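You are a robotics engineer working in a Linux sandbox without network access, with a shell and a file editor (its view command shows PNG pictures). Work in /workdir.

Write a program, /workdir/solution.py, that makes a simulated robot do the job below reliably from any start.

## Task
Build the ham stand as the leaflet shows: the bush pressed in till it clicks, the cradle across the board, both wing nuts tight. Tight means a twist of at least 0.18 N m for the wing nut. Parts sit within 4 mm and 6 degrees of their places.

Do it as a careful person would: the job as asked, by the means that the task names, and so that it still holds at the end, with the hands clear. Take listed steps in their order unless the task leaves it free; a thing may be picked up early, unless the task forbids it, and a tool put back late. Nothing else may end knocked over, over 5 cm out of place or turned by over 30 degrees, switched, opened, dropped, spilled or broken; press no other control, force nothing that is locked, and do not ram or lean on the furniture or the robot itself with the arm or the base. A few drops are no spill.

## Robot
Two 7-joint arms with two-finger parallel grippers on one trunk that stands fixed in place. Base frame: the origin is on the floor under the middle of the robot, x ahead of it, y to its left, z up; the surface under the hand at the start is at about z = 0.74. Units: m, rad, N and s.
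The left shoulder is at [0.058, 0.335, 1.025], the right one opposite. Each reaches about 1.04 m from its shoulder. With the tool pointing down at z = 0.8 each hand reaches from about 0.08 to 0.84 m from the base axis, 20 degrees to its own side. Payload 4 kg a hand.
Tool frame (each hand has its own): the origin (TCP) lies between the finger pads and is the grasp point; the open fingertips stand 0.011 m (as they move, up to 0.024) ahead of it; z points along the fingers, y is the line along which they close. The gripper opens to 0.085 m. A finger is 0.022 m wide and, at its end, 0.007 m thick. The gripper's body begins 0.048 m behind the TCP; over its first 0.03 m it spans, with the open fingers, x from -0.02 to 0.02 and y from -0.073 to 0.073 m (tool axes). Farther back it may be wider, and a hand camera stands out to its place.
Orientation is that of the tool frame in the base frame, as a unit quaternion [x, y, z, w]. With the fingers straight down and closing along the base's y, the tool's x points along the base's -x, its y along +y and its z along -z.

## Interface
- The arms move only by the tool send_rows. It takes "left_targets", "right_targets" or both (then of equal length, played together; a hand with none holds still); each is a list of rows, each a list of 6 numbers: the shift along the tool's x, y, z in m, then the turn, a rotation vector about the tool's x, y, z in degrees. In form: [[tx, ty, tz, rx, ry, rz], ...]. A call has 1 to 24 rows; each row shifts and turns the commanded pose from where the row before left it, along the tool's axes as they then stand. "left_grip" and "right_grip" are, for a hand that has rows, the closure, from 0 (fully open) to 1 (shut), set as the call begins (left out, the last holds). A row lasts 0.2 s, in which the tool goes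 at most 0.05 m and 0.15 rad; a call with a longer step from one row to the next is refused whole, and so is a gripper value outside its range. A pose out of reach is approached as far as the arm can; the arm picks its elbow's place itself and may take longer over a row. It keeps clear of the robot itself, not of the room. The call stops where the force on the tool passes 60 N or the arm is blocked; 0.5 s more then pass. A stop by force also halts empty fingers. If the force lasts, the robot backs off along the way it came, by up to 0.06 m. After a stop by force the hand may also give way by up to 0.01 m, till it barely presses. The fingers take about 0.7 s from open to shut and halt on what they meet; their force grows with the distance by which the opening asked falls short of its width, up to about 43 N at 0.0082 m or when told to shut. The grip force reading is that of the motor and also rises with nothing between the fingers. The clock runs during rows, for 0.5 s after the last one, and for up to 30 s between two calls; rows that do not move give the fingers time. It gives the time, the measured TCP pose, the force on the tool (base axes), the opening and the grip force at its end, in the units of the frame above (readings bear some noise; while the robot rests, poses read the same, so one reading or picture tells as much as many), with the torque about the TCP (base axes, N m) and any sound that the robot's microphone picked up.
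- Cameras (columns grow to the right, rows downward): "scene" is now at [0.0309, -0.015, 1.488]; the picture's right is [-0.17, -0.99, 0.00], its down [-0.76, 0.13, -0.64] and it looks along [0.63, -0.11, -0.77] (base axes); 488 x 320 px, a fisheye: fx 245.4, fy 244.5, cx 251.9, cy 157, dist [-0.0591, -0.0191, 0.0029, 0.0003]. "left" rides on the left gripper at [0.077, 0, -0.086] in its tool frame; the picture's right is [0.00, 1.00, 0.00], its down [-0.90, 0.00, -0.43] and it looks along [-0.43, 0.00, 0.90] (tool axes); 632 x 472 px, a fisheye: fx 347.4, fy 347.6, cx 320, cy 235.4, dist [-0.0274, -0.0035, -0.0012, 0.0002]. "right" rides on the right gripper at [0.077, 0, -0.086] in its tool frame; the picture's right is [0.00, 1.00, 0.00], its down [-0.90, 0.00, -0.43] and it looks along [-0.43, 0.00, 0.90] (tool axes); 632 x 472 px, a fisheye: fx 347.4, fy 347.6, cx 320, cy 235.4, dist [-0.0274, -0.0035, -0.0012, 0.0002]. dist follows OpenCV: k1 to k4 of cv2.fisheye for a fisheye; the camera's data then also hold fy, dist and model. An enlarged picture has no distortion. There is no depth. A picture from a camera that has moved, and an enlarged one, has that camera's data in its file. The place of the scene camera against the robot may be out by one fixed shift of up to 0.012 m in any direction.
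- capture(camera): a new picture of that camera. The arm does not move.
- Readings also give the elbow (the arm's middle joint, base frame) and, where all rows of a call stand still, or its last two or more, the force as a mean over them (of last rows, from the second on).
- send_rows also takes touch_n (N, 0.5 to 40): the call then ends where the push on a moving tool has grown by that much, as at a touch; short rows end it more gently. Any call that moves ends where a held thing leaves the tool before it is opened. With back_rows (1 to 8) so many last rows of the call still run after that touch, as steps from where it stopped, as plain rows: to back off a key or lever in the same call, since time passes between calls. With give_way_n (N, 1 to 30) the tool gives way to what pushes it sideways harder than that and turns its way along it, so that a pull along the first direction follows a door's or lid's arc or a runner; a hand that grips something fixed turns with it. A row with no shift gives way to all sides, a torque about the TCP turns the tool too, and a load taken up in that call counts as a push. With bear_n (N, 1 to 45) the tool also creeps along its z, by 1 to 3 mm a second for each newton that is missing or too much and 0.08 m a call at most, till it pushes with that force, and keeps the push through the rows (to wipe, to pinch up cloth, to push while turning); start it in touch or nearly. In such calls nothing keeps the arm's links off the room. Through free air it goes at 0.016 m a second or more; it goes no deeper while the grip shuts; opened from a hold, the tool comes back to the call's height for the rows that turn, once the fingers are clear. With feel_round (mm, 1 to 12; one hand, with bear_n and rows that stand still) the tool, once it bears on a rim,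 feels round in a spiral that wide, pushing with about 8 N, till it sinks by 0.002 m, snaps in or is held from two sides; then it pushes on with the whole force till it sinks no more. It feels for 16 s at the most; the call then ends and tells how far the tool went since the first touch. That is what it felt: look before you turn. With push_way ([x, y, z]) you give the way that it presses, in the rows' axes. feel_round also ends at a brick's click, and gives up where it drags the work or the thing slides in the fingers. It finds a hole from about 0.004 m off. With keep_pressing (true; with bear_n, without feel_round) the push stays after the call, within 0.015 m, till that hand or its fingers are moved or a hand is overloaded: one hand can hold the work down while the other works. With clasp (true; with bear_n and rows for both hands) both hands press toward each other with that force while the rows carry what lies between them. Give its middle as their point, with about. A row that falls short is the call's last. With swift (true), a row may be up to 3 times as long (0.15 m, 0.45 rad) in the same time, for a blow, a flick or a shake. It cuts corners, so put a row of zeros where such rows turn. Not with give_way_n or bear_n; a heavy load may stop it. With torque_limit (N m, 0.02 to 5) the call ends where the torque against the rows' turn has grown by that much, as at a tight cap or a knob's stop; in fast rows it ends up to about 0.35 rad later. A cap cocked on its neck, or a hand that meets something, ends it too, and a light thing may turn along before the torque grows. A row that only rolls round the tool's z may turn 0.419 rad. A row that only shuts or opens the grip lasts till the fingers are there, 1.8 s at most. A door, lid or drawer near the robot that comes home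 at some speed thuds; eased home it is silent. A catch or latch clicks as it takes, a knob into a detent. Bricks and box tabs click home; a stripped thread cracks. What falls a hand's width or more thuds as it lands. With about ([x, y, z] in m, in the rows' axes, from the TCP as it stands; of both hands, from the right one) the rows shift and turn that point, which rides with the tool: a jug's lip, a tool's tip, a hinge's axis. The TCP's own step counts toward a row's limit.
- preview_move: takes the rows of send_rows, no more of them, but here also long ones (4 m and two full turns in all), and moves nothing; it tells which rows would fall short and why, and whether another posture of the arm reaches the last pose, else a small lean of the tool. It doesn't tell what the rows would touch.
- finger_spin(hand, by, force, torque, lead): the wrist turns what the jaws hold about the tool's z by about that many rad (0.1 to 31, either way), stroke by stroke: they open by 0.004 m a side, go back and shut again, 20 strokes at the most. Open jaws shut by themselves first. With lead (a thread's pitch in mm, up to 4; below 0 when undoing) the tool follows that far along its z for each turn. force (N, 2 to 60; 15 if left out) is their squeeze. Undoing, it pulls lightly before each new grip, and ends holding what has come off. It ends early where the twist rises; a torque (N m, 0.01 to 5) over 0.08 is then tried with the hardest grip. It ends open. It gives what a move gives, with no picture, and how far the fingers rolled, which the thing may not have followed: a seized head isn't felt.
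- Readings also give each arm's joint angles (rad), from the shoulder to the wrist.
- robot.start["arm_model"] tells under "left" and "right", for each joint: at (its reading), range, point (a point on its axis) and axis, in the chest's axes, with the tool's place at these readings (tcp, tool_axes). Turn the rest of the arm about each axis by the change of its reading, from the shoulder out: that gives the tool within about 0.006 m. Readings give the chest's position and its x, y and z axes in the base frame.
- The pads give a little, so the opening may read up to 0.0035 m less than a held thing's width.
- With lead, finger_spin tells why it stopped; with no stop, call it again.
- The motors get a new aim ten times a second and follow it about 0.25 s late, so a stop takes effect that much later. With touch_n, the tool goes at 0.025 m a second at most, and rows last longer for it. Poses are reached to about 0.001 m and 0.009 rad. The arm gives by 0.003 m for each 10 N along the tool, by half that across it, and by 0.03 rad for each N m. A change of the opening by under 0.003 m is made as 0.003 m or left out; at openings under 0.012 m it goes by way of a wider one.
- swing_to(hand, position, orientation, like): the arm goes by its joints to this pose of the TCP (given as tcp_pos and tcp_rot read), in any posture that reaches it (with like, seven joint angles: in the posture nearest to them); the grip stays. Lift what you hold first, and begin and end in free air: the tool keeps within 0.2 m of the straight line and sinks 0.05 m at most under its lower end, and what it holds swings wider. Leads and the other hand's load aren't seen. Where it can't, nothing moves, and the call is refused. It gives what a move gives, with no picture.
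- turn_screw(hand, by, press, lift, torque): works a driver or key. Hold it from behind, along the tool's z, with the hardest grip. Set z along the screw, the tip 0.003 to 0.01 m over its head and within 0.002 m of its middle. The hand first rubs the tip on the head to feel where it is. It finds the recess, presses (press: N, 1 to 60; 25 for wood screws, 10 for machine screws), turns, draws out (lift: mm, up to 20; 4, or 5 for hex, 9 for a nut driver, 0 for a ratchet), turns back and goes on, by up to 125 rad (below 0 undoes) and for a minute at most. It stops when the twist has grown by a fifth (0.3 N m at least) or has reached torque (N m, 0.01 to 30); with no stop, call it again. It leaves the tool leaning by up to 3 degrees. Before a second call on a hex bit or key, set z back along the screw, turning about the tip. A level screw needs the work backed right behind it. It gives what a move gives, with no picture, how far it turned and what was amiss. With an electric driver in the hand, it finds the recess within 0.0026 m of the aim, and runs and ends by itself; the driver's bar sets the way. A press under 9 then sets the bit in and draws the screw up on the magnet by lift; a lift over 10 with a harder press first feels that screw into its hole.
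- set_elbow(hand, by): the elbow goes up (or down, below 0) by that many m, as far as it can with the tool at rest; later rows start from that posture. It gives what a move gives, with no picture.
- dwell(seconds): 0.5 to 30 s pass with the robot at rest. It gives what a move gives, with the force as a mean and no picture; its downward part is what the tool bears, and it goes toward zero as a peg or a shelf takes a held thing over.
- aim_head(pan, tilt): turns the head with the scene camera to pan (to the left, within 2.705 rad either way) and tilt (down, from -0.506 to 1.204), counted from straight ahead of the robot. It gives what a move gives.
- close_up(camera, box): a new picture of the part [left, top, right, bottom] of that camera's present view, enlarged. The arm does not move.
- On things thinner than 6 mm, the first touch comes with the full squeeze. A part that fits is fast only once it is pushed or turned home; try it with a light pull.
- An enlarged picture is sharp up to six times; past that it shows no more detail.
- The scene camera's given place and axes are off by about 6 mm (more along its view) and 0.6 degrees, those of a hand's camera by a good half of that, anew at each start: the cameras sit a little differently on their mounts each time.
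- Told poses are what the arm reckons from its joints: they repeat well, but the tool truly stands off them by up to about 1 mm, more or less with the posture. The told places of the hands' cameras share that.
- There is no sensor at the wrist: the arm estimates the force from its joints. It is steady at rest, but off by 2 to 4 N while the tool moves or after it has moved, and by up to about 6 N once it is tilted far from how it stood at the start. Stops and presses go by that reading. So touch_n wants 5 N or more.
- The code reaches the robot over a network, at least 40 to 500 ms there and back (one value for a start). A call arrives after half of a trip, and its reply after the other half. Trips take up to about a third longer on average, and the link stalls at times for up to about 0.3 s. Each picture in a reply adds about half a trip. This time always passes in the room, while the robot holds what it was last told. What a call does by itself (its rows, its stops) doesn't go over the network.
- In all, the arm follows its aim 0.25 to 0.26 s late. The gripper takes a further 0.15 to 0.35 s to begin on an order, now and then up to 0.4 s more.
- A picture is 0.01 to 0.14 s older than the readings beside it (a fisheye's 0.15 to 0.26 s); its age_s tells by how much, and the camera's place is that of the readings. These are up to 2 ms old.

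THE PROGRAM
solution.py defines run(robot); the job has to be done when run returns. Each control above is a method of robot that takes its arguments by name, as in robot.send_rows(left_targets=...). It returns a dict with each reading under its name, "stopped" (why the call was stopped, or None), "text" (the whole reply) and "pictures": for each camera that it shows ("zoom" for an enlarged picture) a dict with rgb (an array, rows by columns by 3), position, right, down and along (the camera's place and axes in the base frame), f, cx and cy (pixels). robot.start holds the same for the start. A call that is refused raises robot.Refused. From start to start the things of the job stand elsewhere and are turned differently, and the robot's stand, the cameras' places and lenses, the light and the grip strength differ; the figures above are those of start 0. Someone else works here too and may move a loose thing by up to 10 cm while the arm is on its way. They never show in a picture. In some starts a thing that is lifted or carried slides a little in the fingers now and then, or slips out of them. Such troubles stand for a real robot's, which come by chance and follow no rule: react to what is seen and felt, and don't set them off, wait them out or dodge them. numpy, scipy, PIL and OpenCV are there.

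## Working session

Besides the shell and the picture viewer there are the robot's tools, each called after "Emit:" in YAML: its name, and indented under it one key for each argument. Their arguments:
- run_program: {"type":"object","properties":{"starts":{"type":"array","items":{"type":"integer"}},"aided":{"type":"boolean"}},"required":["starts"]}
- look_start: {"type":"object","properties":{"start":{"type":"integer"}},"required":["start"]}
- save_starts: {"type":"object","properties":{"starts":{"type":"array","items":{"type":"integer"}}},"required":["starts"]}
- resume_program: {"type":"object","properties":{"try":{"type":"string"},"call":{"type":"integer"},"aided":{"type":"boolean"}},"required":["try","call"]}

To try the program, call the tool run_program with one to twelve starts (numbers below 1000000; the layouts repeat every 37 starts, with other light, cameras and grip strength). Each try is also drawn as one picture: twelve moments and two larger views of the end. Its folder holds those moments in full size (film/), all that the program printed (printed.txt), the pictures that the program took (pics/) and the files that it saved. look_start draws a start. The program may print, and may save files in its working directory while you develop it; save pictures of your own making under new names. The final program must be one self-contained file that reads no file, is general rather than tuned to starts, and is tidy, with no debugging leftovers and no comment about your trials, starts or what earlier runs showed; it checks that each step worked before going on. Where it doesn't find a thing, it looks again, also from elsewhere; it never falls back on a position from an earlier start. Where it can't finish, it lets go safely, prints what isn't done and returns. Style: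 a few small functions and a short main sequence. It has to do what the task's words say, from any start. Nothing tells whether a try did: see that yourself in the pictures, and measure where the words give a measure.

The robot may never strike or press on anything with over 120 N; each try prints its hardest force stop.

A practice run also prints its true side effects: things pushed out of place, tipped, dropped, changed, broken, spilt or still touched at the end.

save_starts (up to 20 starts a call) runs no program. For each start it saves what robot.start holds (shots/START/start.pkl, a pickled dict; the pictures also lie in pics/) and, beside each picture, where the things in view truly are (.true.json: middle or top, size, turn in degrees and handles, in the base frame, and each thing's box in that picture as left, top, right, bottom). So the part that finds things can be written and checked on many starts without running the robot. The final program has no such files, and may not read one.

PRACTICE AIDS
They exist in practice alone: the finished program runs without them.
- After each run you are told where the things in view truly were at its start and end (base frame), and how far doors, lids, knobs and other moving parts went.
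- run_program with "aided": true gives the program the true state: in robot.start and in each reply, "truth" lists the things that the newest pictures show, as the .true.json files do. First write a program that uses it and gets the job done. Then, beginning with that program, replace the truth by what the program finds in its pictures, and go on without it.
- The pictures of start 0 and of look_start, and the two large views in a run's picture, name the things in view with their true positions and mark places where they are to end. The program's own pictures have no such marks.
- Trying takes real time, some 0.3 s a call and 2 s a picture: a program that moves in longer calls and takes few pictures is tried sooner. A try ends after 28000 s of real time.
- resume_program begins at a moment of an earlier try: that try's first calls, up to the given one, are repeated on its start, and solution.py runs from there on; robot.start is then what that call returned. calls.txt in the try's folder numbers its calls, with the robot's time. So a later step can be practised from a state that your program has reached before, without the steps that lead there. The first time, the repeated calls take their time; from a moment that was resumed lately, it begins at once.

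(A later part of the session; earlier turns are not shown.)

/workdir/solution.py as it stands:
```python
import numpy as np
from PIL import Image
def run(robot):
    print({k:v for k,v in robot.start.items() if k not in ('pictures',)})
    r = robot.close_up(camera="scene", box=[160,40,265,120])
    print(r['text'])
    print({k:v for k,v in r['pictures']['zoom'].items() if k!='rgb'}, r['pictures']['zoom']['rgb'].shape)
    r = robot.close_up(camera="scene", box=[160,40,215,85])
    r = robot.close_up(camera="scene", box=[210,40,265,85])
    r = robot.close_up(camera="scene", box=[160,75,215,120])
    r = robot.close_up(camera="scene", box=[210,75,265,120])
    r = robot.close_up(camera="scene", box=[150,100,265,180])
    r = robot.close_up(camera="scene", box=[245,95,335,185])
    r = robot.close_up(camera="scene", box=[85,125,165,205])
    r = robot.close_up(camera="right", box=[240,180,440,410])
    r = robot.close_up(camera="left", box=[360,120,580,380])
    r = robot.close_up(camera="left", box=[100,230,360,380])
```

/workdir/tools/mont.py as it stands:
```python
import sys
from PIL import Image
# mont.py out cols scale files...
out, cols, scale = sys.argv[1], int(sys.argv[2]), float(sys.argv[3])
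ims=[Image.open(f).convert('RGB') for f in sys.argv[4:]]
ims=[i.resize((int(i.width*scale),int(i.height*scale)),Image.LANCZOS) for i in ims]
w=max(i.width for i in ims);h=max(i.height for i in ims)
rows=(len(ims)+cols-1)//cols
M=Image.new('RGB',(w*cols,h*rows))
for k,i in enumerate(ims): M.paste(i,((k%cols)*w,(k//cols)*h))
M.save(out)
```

View /workdir/view/a.png

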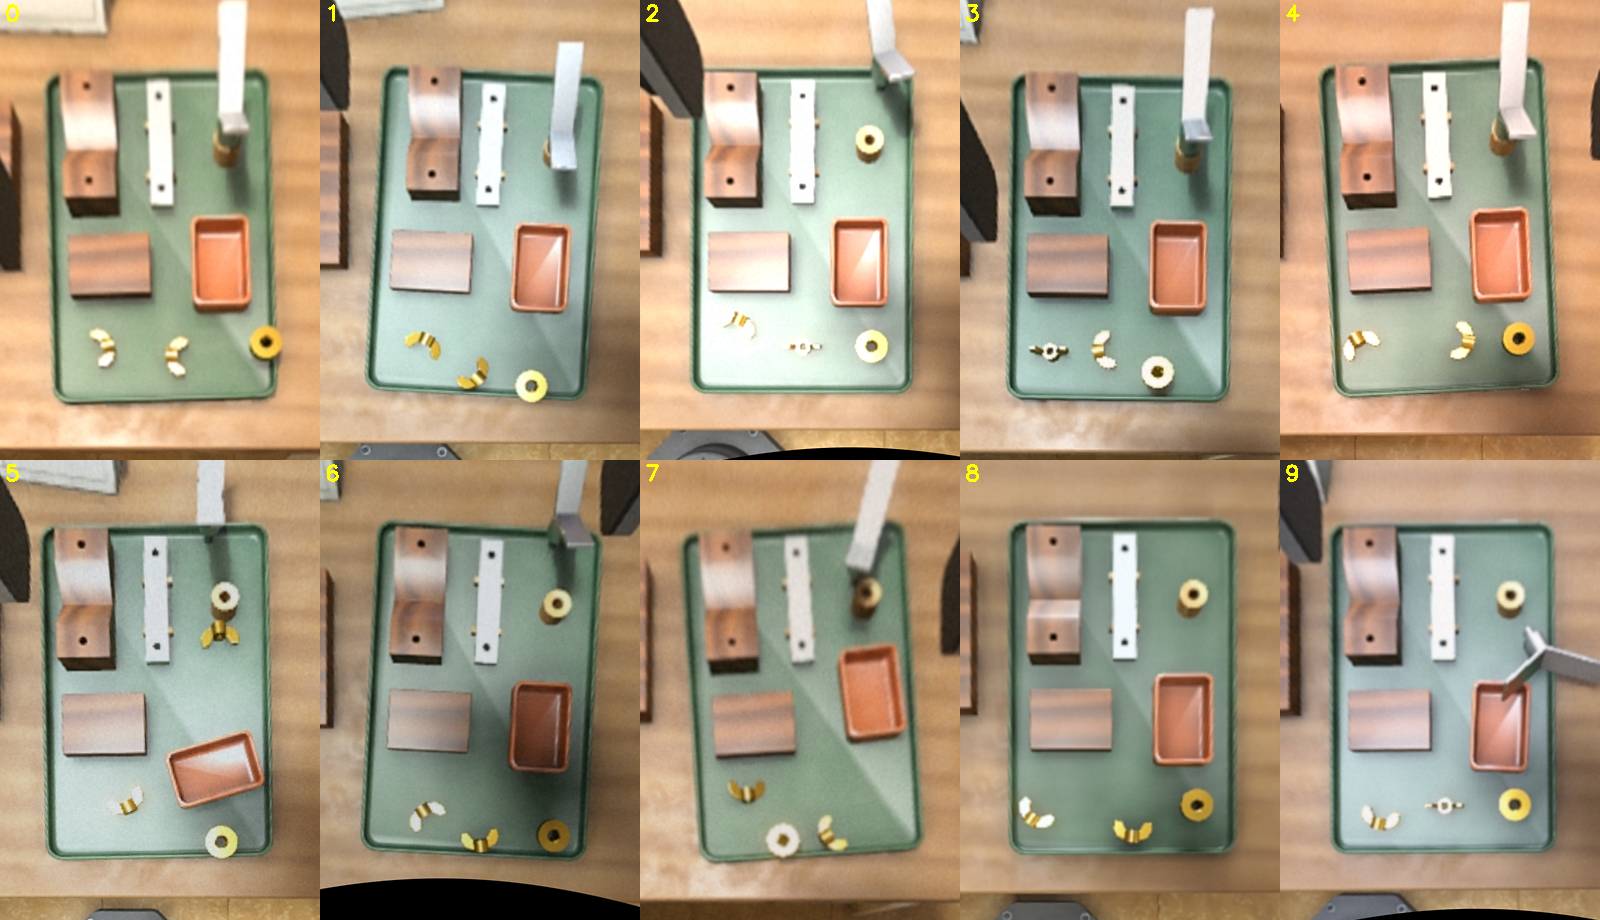

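View /workdir/view/b.png

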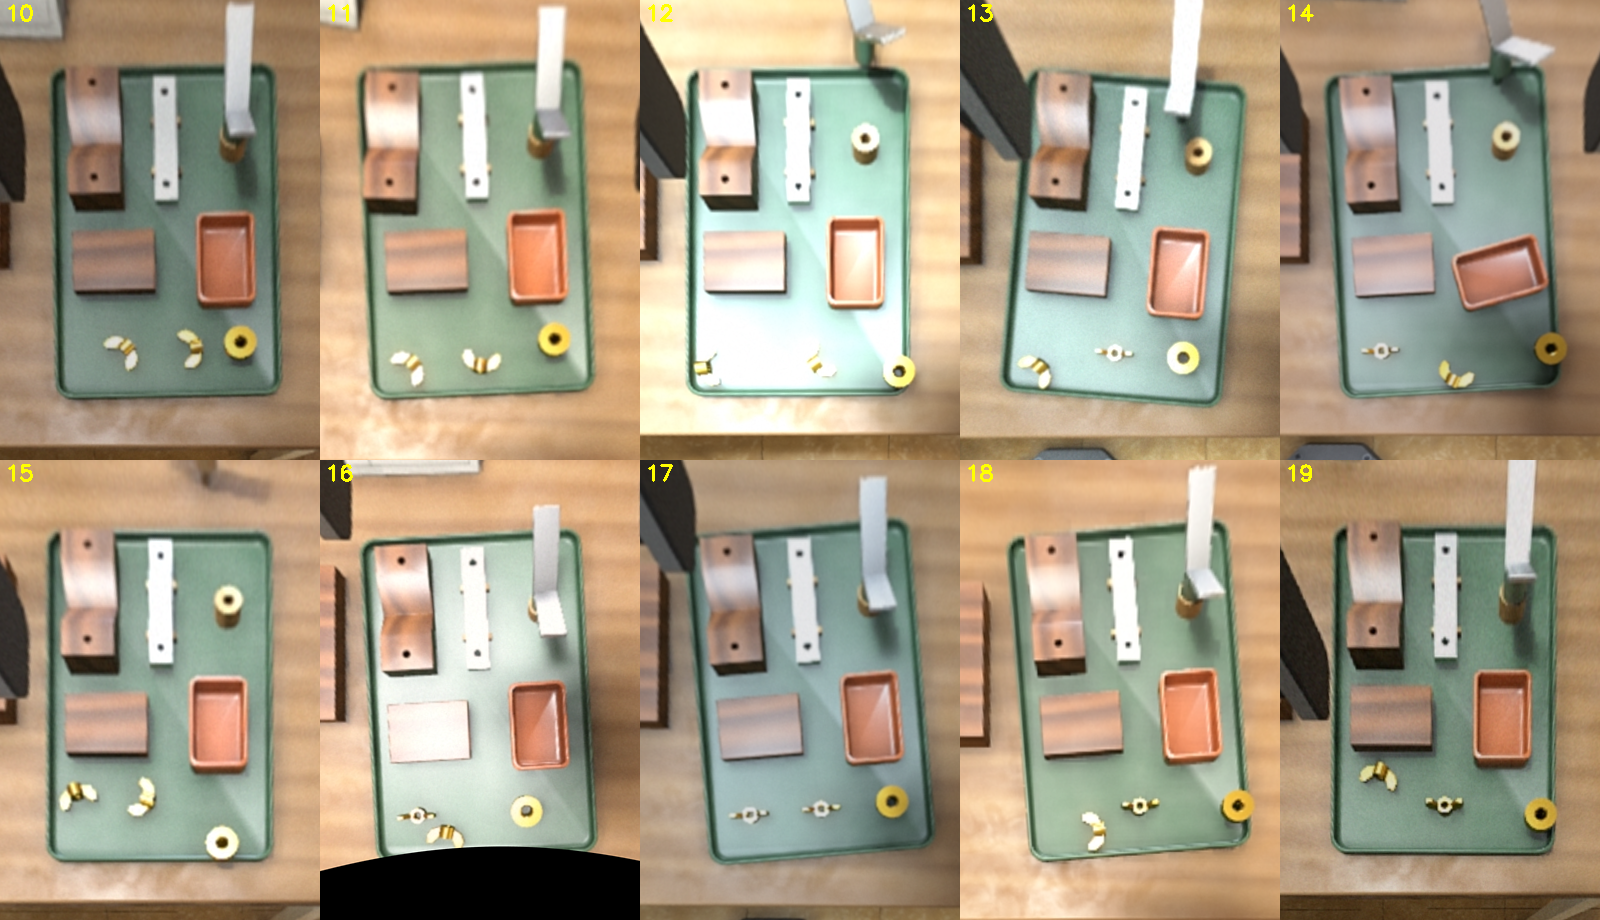

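```bash
cd /workdir; pip list 2>/dev/null | head -50; mkdir -p src exp; cat > src/m0.py <<'EOF'
import time
import numpy as np
import cv2
from scipy.spatial.transform import Rotation as Rot

def rot(axis, deg):
    return Rot.from_euler(axis, deg, degrees=True).as_matrix()

def pose(p=(0, 0, 0), R=np.eye(3)):
    T = np.eye(4); T[:3, :3] = R; T[:3, 3] = p
    return T

inv = np.linalg.inv
DOWN = np.diag([-1.0, 1.0, -1.0])

class Hand:
    def __init__(s, robot, name):
        s.robot, s.name = robot, name
        s.read(robot.start)
    def read(s, r):
        s.last = r
        n = s.name
        s.T = pose(r[n + '_tcp_pos'], Rot.from_quat(r[n + '_tcp_rot']).as_matrix())
        s.q = np.array(r[n + '_joint angles']); s.F = np.array(r[n + '_wrist_force']); s.w = r[n + '_width']
        return r
    def rows(s, rows, grip=None, **kw):
        kw[s.name + '_targets'] = [list(map(float, r)) for r in rows]
        if grip is not None: kw[s.name + '_grip'] = float(grip)
        return s.read(s.robot.send_rows(**kw))
    def move(s, T, step=0.04, turn=0.13, **kw):
        A = s.T
        rv = Rot.from_matrix(A[:3, :3].T @ T[:3, :3]).as_rotvec()
        d = T[:3, 3] - A[:3, 3]
        n = max(1, int(np.ceil(max(np.linalg.norm(d) / step, np.linalg.norm(rv) / turn))))
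        rows = [np.r_[(A[:3, :3] @ Rot.from_rotvec(rv * i / n).as_matrix()).T @ d / n, np.degrees(rv / n)] for i in range(n)]
        for i in range(0, n, 24):
            r = s.rows(rows[i:i + 24], **kw)
            if r['stopped']: break
        return r
    def swing(s, T, like=None):
        kw = {} if like is None else {'like': list(map(float, like))}
        return s.read(s.robot.swing_to(hand=s.name, position=T[:3, 3].tolist(), orientation=Rot.from_matrix(T[:3, :3]).as_quat().tolist(), **kw))

def truth(r, name):
    return [t for t in r['truth'] if t['name'] == name]

CAM_P = np.array([0.077, 0, -0.086]); CAM_A = np.array([-0.4314, 0, 0.9022])
def view_pose(target, dist, yaw=0, tilt=0, up=8):
    R = rot('z', yaw) @ rot('y', tilt) @ DOWN
    a = rot('y', up) @ CAM_A
    return pose(np.array(target) - R @ (CAM_P + dist * a), R)

def project(pic,P):
    P=np.asarray(P,float); d=P-np.asarray(pic['position'])
    x=d@np.asarray(pic['right']); y=d@np.asarray(pic['down']); z=d@np.asarray(pic['along'])
    if pic.get('model')=='fisheye':
        r=np.hypot(x,y); th=np.arctan2(r,z); k=pic['dist']
        td=th*(1+k[0]*th**2+k[1]*th**4+k[2]*th**6+k[3]*th**8)
        s=td/np.maximum(r,1e-9)
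        return np.stack([pic['f']*x*s+pic['cx'],pic.get('fy',pic['f'])*y*s+pic['cy']],-1)
    return np.stack([pic['f']*x/z+pic['cx'],pic.get('fy',pic['f'])*y/z+pic['cy']],-1)
EOF
cat > exp/e1.py <<'EOF'
def zoom(h, target, size, tag):
    pic = dict(h.robot.start['pictures'][h.name])
    R=h.T[:3,:3]
    pic.update(position=h.T[:3,3]+R@CAM_P, right=R[:,1], along=R@CAM_A, down=np.cross(R@CAM_A,R[:,1]))
    u,v = project(pic, target)
    s = max(53, 0.5*size/np.linalg.norm(np.array(target)-pic['position'])*347)
    t0=time.time()
    r = h.robot.close_up(camera=h.name, box=[int(max(0,u-s)),int(max(0,v-s)),int(min(632,u+s)),int(min(472,v+s))])
    print(tag, r['text'], list(r.keys()), 'real %.1f'%(time.time()-t0))

def look(h, target, dist, size, tag, yaw=0, tilt=0):
    T = view_pose(target, dist, yaw, tilt)
    t0=time.time()
    r = h.move(T)
    print(tag, 'err', np.round((h.T[:3,3]-T[:3,3])*1000,1), r['stopped'], r['clock'], list(r.get('pictures',{}).keys()), 'real %.1f'%(time.time()-t0), h.q, h.F)
    zoom(h, target, size, tag)
    return r

def run(robot):
    L, R = Hand(robot,'left'), Hand(robot,'right')
    S = robot.start
    b = np.array(truth(S,'ham stand board')[0]['centre']); b[2]=0.767
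    ups = sorted(truth(S,'upright'), key=lambda t:t['centre'][1])
    u = np.array(ups[0]['centre'])
    r=look(L, b+[0,0.14,0], 0.25, 0.17, 'mortises')
    print(r['text'])
    look(L, b+[0,0.14,0], 0.25, 0.17, 'mortises', yaw=90, tilt=15)
    look(L, b+[0,0.14,0], 0.25, 0.17, 'mortises', yaw=-90, tilt=15)
    look(L, b+[0,0.0,0], 0.25, 0.14, 'recess', tilt=0)
    look(L, b+[0,0.0,0], 0.4, 0.42, 'board', tilt=15)
    look(L, u+[0,0.04,0], 0.35, 0.3, 'uprights', tilt=15)
    look(L, u+[-0.1,0,0], 0.22, 0.1, 'tenon', tilt=-15)
    look(L, u+[-0.1,0,0], 0.22, 0.1, 'tenon', yaw=-90, tilt=-15)
    look(L, u+[0.06,0,0], 0.22, 0.14, 'stud', tilt=15)
    look(L, u+[0.06,0,0], 0.22, 0.14, 'stud', yaw=-120, tilt=-10)
    s = truth(S,'spacer sleeve')[0]['centre']
    look(L, s, 0.2, 0.06, 'sleeve', tilt=0)
    L.move(pose([0.45,0.45,1.05],DOWN))
    look(R, b+[0,-0.12,0], 0.25, 0.17, 'hole', tilt=15)
    for name,size in (('hoof saddle',0.15),('clamp bar',0.15),('brace panel',0.12),('drip dish',0.12),('hip cradle',0.14),('swivel bush',0.06),('wing nut',0.06)):
        for t in truth(S,name):
            look(R, t['centre'], 0.25 if size>0.1 else 0.2, size, name, tilt=15)
            look(R, t['centre'], 0.27 if size>0.1 else 0.22, size, name, yaw=70, tilt=-25)
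EOF
cat > tools/build.sh <<'EOF'
#!/bin/bash
cd /workdir; cat "$@" > solution.py; python3 -m py_compile solution.py
EOF
chmod +x tools/build.sh; tools/build.sh src/m0.py exp/e1.py
```

```text
(no output)
```

Emit:
run_program:
  starts: [3]
  aided: true

```text
start 3: the program ran to its end; ended at 91 s after 58 calls; force stops 0; side effects: none; picture: runs/004_start3/film.png
truly, at the start (base frame, m): ham stand board middle [0.675, 0.02, 0.753], turned -90.0 degrees; upright middle [0.626, 0.418, 0.752], turned -93.0 degrees; spacer sleeve middle [0.554, 0.273, 0.759], turned -93.0 degrees; upright middle [0.622, 0.332, 0.752], turned -93.0 degrees; spacer sleeve middle [0.684, 0.267, 0.759], turned -93.0 degrees; brace panel middle [0.603, -0.275, 0.758], turned 116.0 degrees; hoof saddle middle [0.723, -0.259, 0.757], turned -90.0 degrees; clamp bar middle [0.723, -0.327, 0.756], turned -90.0 degrees; hip cradle middle [0.723, -0.393, 0.783], turned -90.0 degrees; drip dish middle [0.603, -0.383, 0.754], turned 0.0 degrees; wing nut middle [0.52, -0.256, 0.754], turned -90.0 degrees; wing nut middle [0.522, -0.309, 0.751], turned 12.0 degrees; swivel bush middle [0.497, -0.363, 0.755], turned 63.0 degrees; green spares tray middle [0.638, -0.325, 0.751], turned -90.0 degrees; green parts tray middle [0.628, 0.354, 0.746], turned -93.0 degrees; ham stand leaflet middle [0.96, 0.025, 0.873], turned -96.0 degrees
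truly, at the end (base frame, m): ham stand board middle [0.675, 0.02, 0.753], turned -90.0 degrees; upright middle [0.626, 0.418, 0.752], turned -93.0 degrees; spacer sleeve middle [0.554, 0.273, 0.759], turned -93.0 degrees; upright middle [0.622, 0.332, 0.752], turned -93.0 degrees; spacer sleeve middle [0.684, 0.267, 0.759], turned -93.0 degrees; brace panel middle [0.603, -0.275, 0.758], turned 116.0 degrees; hoof saddle middle [0.723, -0.259, 0.757], turned -90.0 degrees; clamp bar middle [0.723, -0.327, 0.756], turned -90.0 degrees; hip cradle middle [0.723, -0.393, 0.783], turned -90.0 degrees; drip dish middle [0.603, -0.383, 0.754], turned 0.0 degrees; wing nut middle [0.52, -0.256, 0.754], turned -90.0 degrees; wing nut middle [0.522, -0.309, 0.751], turned 12.0 degrees; swivel bush middle [0.497, -0.363, 0.755], turned 63.0 degrees; green spares tray middle [0.638, -0.325, 0.751], turned -90.0 degrees; green parts tray middle [0.628, 0.354, 0.746], turned -93.0 degrees
'] real 1.1
drip dish err [-0.4  1.4 -0.3] None 66.2 [] real 2.3 [ 0.021  0.827  0.941  1.473 -1.038  1.484 -0.812] [-0.2 -0.9 -2.4]
drip dish 3.80 times; it has an f, cx and cy of its own ['stopped', 'text', '3.80 times; it has an f, cx and cy of its own', 'truth', 'pictures'] real 0.8
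hip cradle err [-43.5 -15.7  -7.2] None 69.2 [] real 2.6 [-0.101  1.267  1.255  0.045 -1.271  1.995 -2.726] [-1.1  3.2 -1.3]
hip cradle 3.00 times; it has an f, cx and cy of its own ['stopped', 'text', '3.00 times; it has an f, cx and cy of its own', 'truth', 'pictures'] real 1.1
hip cradle err [-0.3  1.1  0. ] None 72.8 [] real 2.6 [-0.07   1.061  1.061  0.873 -1.265  1.742 -1.157] [-1.2  1.1 -2. ]
hip cradle 3.21 times; it has an f, cx and cy of its own ['stopped', 'text', '3.21 times; it has an f, cx and cy of its own', 'truth', 'pictures'] real 0.8
swivel bush err [-0.7 -1.7  0.6] None 76.4 [] real 2.7 [ 0.543  1.192  1.44   1.396 -0.981  1.689 -2.311] [-1.8  0.8 -0.7]
swivel bush 5.73 times; it has an f, cx and cy of its own ['stopped', 'text', '5.73 times; it has an f, cx and cy of its own', 'truth', 'pictures'] real 1.1
swivel bush err [0.7 0.8 0.2] None 79.3 [] real 2.2 [ 0.239  0.805  1.159  1.899 -1.117  1.419 -0.541] [-0.5 -1.4 -2. ]
swivel bush 5.72 times; it has an f, cx and cy of its own ['stopped', 'text', '5.72 times; it has an f, cx and cy of its own', 'truth', 'pictures'] real 0.9
wing nut err [-0.1 -0.3 -0.4] None 82.2 [] real 2.2 [ 0.674  1.204  1.398  1.271 -1.028  1.745 -2.578] [-2.6 -0.1 -1.1]
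wing nut 5.73 times; it has an f, cx and cy of its own ['stopped', 'text', '5.73 times; it has an f, cx and cy of its own', 'truth', 'pictures'] real 1.2
wing nut err [ 0.5 -0.6  0.4] None 85.2 [] real 2.3 [ 0.525  0.799  1.196  1.953 -1.215  1.358 -0.71 ] [-0.8  0.1 -2.5]
wing nut 5.72 times; it has an f, cx and cy of its own ['stopped', 'text', '5.72 times; it has an f, cx and cy of its own', 'truth', 'pictures'] real 0.8
wing nut err [-0.6 -0.1 -1.4] None 88.1 [] real 2.2 [ 0.585  1.215  1.401  1.276 -1.011  1.735 -2.484] [-2.   1.6 -0.3]
wing nut 5.74 times; it has an f, cx and cy of its own ['stopped', 'text', '5.74 times; it has an f, cx and cy of its own', 'truth', 'pictures'] real 1.1
wing nut err [-0.   0.2  0.9] None 91.1 [] real 2.2 [ 0.368  0.812  1.154  1.904 -1.182  1.386 -0.635] [-1.5  1.2 -2.3]
wing nut 5.72 times; it has an f, cx and cy of its own ['stopped', 'text', '5.72 times; it has an f, cx and cy of its own', 'truth', 'pictures'] real 0.8
```

```bash
cd /workdir; D=$(ls -d runs/* | tail -1); echo $D; cut -c1-220 $D/printed.txt | head -90; ls $D/pics | grep png | tr '\n' ' '; head $D/calls.txt | cut -c1-200
```

```text
runs/004_start3
mortises err [-0.1 -0.5  0.9] None 2.1 [] real 1.6 [ 0.075  0.963 -0.564  0.833  0.457  1.44   2.658] [1.5 1.5 0.7]
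mortises 2.34 times; it has an f, cx and cy of its own ['stopped', 'text', '2.34 times; it has an f, cx and cy of its own', 'truth', 'pictures'] real 0.9
clock: 2.1
left_tcp_pos: [0.6765, 0.1595, 0.9203]
left_tcp_rot: [0.0, 1.0, -0.001, 0.0]
left_wrist_force: [1.5, 1.5, 0.7]
left_moment: [-0.17, 0.09, 0.04]
left_width: 0.0853
left_finger_force: 0.0
left_joint angles: [0.075, 0.963, -0.564, 0.833, 0.457, 1.44, 2.658]
left_elbow: [0.403, 0.3109, 1.2679]
right_tcp_pos: [0.475, -0.3485, 1.0014]
right_tcp_rot: [0.0, 1.0, 0.0, 0.0]
right_wrist_force: [-2.0, -0.6, -1.4]
right_moment: [0.14, -0.26, -0.01]
right_width: 0.0853
right_finger_force: 0.0
right_joint angles: [0.698, 0.428, 1.077, 1.679, -0.393, 1.272, -2.681]
right_elbow: [0.2029, -0.2211, 1.4052]
left joints allow a turn about the tool's z of: [0.524, -6.283]
chest position: [0.0, -0.0001, 1.0249]
chest axes: [[1.0, 0.0, 0.0], [0.0, 1.0, 0.0], [0.0, 0.0, 1.0]]
head pan, tilt: [-0.077, 0.922]
mortises err [ 0.2  0.2 -0.7] None 5.4 [] real 2.6 [-0.08   0.887 -0.38   0.997  0.038  1.255  1.395] [2.  1.6 0.6]
mortises 2.32 times; it has an f, cx and cy of its own ['stopped', 'text', '2.32 times; it has an f, cx and cy of its own', 'truth', 'pictures'] real 1.0
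mortises err [-0.6  0.9 -0.1] None 12.4 [] real 5.3 [ 0.593  1.072  0.597  0.611 -0.262  1.611 -1.829] [1.4 0.7 0.3]
mortises 2.33 times; it has an f, cx and cy of its own ['stopped', 'text', '2.33 times; it has an f, cx and cy of its own', 'truth', 'pictures'] real 0.8
recess err [-0.8 20.3 -1.1] None 16.2 [] real 3.0 [ 0.618  1.229  1.311  0.356 -1.166  1.85  -3.06 ] [ 1.2  0.8 -0.6]
recess 3.00 times; it has an f, cx and cy of its own ['stopped', 'text', '3.00 times; it has an f, cx and cy of its own', 'truth', 'pictures'] real 0.8
board err [ -33.4   20.6 -143.8] None 17.5 [] real 0.9 [ 0.621  1.243  1.421  0.349 -1.274  1.874 -3.065] [ 1.9  0.9 -1.3]
board 0.42 times; it has an f, cx and cy of its own ['stopped', 'text', '0.42 times; it has an f, cx and cy of its own', 'truth', 'pictures'] real 1.1
uprights err [ 1.  -7.3 -4. ] None 21.3 [] real 3.0 [-0.044  1.077  0.08   0.267 -0.056  2.049 -3.058] [2.1 0.  0.9]
uprights 1.67 times; it has an f, cx and cy of its own ['stopped', 'text', '1.67 times; it has an f, cx and cy of its own', 'truth', 'pictures'] real 0.8
tenon err [-0.6 -0.5  1. ] None 23.9 [] real 1.8 [ 0.316  0.398  0.421  2.07  -0.382  0.471 -2.768] [2.3 1.5 0.5]
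tenon 3.75 times; it has an f, cx and cy of its own ['stopped', 'text', '3.75 times; it has an f, cx and cy of its own', 'truth', 'pictures'] real 1.0
tenon err [-0.5  0.1 -0.3] None 27.2 [] real 2.3 [-0.312  0.592 -0.133  1.682 -0.227  0.935 -1.234] [0.7 0.6 0.1]
tenon 3.73 times; it has an f, cx and cy of its own ['stopped', 'text', '3.73 times; it has an f, cx and cy of its own', 'truth', 'pictures'] real 0.8
stud err [-15.2   1.4  -0.4] None 30.8 [] real 2.8 [ 2.000e-03  1.347e+00  3.530e-01  4.700e-02 -3.460e-01  1.983e+00
 -3.009e+00] [ 0.9  0.2 -0.6]
stud 2.58 times; it has an f, cx and cy of its own ['stopped', 'text', '2.58 times; it has an f, cx and cy of its own', 'truth', 'pictures'] real 1.0
stud err [0.5 0.4 0.6] None 34.8 [] real 2.8 [-0.066  0.984  0.073  0.831 -0.208  1.431 -0.897] [2.2 0.8 0.2]
stud 2.54 times; it has an f, cx and cy of its own ['stopped', 'text', '2.54 times; it has an f, cx and cy of its own', 'truth', 'pictures'] real 0.8
sleeve err [-0.6 -0.2  1. ] None 38.9 [] real 2.8 [ 0.499  0.73   0.658  1.543 -0.483  1.044 -2.862] [2.4 0.7 0.3]
sleeve 5.74 times; it has an f, cx and cy of its own ['stopped', 'text', '5.74 times; it has an f, cx and cy of its own', 'truth', 'pictures'] real 1.0
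hole err [-60.2 -61.4  21. ] None 44.7 [] real 2.5 [ 0.515  1.237  1.573  0.555 -1.379  2.051 -3.07 ] [-3.1  0.8 -0.9]
hole 2.65 times; it has an f, cx and cy of its own ['stopped', 'text', '2.65 times; it has an f, cx and cy of its own', 'truth', 'pictures'] real 1.0
hoof saddle err [-101.2   88.3   27.3] None 45.8 [] real 0.8 [ 0.496  1.241  1.566  0.543 -1.377  2.039 -3.054] [-0.9  1.7 -1.2]
hoof saddle 3.08 times; it has an f, cx and cy of its own ['stopped', 'text', '3.08 times; it has an f, cx and cy of its own', 'truth', 'pictures'] real 0.8
hoof saddle err [-0.7 -0.3  0.4] None 48.7 [] real 2.1 [ 0.278  1.103  1.285  1.141 -1.429  1.714 -1.157] [ 0.2  0.3 -1.3]
hoof saddle 2.99 times; it has an f, cx and cy of its own ['stopped', 'text', '2.99 times; it has an f, cx and cy of its own', 'truth', 'pictures'] real 0.8
clamp bar err [-21.8  -1.2   1.6] None 51.7 [] real 2.2 [ 0.005  1.293  1.356  0.037 -1.407  1.934 -2.796] [-1.9  1.3 -2.5]
clamp bar 2.64 times; it has an f, cx and cy of its own ['stopped', 'text', '2.64 times; it has an f, cx and cy of its own', 'truth', 'pictures'] real 1.1
clamp bar err [0.2 0.2 0.4] None 54.5 [] real 2.2 [ 0.072  1.025  0.997  1.045 -1.211  1.606 -1.14 ] [-1.2  1.1 -2.4]
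clamp bar 2.99 times; it has an f, cx and cy of its own ['stopped', 'text', '2.99 times; it has an f, cx and cy of its own', 'truth', 'pictures'] real 0.8
brace panel err [ 0.2 -0.2 -0.8] None 57.5 [] real 1.9 [ 0.403  1.187  1.281  0.737 -1.019  1.923 -2.827] [ 0.   0.4 -1.7]
brace panel 3.50 times; it has an f, cx and cy of its own ['stopped', 'text', '3.50 times; it has an f, cx and cy of its own', 'truth', 'pictures'] real 1.0
brace panel err [ 0.3 -0.2  0.2] None 60.4 [] real 1.9 [ 0.276  0.757  0.972  1.613 -1.059  1.382 -0.934] [-0.7  1.2 -1.2]
brace panel 3.83 times; it has an f, cx and cy of its own ['stopped', 'text', '3.83 times; it has an f, cx and cy of its own', 'truth', 'pictures'] real 0.8
drip dish err [ 0.5 -0.2 -0.3] None 63.3 [] real 2.3 [ 0.232  1.171  1.211  0.738 -0.923  1.878 -2.669] [-3.9  2.5 -1.4]
drip dish 3.50 times; it has an f, cx and cy of its own ['stopped', 'text', '3.50 times; it has an f, cx and cy of its own', 'truth', 'pictures'] real 1.1
drip dish err [-0.4  1.4 -0.3] None 66.2 [] real 2.3 [ 0.021  0.827  0.941  1.473 -1.038  1.484 -0.812] [-0.2 -0.9 -2.4]
drip dish 3.80 times; it has an f, cx and cy of its own ['stopped', 'text', '3.80 times; it has an f, cx and cy of its own', 'truth', 'pictures'] real 0.8
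hip cradle err [-43.5 -15.7  -7.2] None 69.2 [] real 2.6 [-0.101  1.267  1.255  0.045 -1.271  1.995 -2.726] [-1.1  3.2 -1.3]
hip cradle 3.00 times; it has an f, cx and cy of its own ['stopped', 'text', '3.00 times; it has an f, cx and cy of its own', 'truth', 'pictures'] real 1.1
hip cradle err [-0.3  1.1  0. ] None 72.8 [] real 2.6 [-0.07   1.061  1.061  0.873 -1.265  1.742 -1.157] [-1.2  1.1 -2. ]
hip cradle 3.21 times; it has an f, cx and cy of its own ['stopped', 'text', '3.21 times; it has an f, cx and cy of its own', 'truth', 'pictures'] real 0.8
swivel bush err [-0.7 -1.7  0.6] None 76.4 [] real 2.7 [ 0.543  1.192  1.44   1.396 -0.981  1.689 -2.311] [-1.8  0.8 -0.7]
swivel bush 5.73 times; it has an f, cx and cy of its own ['stopped', 'text', '5.73 times; it has an f, cx and cy of its own', 'truth', 'pictures'] real 1.1
swivel bush err [0.7 0.8 0.2] None 79.3 [] real 2.2 [ 0.239  0.805  1.159  1.899 -1.117  1.419 -0.541] [-0.5 -1.4 -2. ]
swivel bush 5.72 times; it has an f, cx and cy of its own ['stopped', 'text', '5.72 times; it has an f, cx and cy of its own', 'truth', 'pictures'] real 0.9
wing nut err [-0.1 -0.3 -0.4] None 82.2 [] real 2.2 [ 0.674  1.204  1.398  1.271 -1.028  1.745 -2.578] [-2.6 -0.1 -1.1]
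wing nut 5.73 times; it has an f, cx and cy of its own ['stopped', 'text', '5.73 times; it has an f, cx and cy of its own', 'truth', 'pictures'] real 1.2
wing nut err [ 0.5 -0.6  0.4] None 85.2 [] real 2.3 [ 0.525  0.799  1.196  1.953 -1.215  1.358 -0.71 ] [-0.8  0.1 -2.5]
wing nut 5.72 times; it has an f, cx and cy of its own ['stopped', 'text', '5.72 times; it has an f, cx and cy of its own', 'truth', 'pictures'] real 0.8
wing nut err [-0.6 -0.1 -1.4] None 88.1 [] real 2.2 [ 0.585  1.215  1.401  1.276 -1.011  1.735 -2.484] [-2.   1.6 -0.3]
wing nut 5.74 times; it has an f, cx and cy of its own ['stopped', 'text', '5.74 times; it has an f, cx and cy of its own', 'truth', 'pictures'] real 1.1
wing nut err [-0.   0.2  0.9] None 91.1 [] real 2.2 [ 0.368  0.812  1.154  1.904 -1.182  1.386 -0.635] [-1.5  1.2 -2.3]
wing nut 5.72 times; it has an f, cx and cy of its own ['stopped', 'text', '5.72 times; it has an f, cx and cy of its own', 'truth', 'pictures'] real 0.8
000_left.png 000_right.png 000_scene.png 002_zoom.png 005_zoom.png 009_zoom.png 011_zoom.png 014_zoom.png 016_zoom.png 019_zoom.png 021_zoom.png 024_zoom.png 026_zoom.png 029_zoom.png 033_zoom.png 035_zoom.png 037_zoom.png 040_zoom.png 042_zoom.png 045_zoom.png 047_zoom.png 050_zoom.png 052_zoom.png 055_zoom.png 057_zoom.png 060_zoom.png 062_zoom.png 065_zoom.png 067_zoom.png 070_zoom.png 072_zoom.png 1 2.1 s send_rows
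2 2.2 s close_up
3 5.4 s send_rows
4 5.5 s close_up
5 11.6 s send_rows
6 12.4 s send_rows
7 12.5 s close_up
8 16.2 s send_rows
9 16.3 s close_up
10 17.5 s send_rows
```

```bash
cd /workdir; P=runs/004_start3/pics; python3 tools/mont.py view/a.png 3 1 $P/{002,005,019,021,026,029}_zoom.png; python3 tools/mont.py view/b.png 3 1 $P/{037,042,047,052,055,057}_zoom.png; python3 tools/mont.py view/c.png 3 1 $P/{060,062,065,067,070,072}_zoom.png
```

```text
(no output)
```

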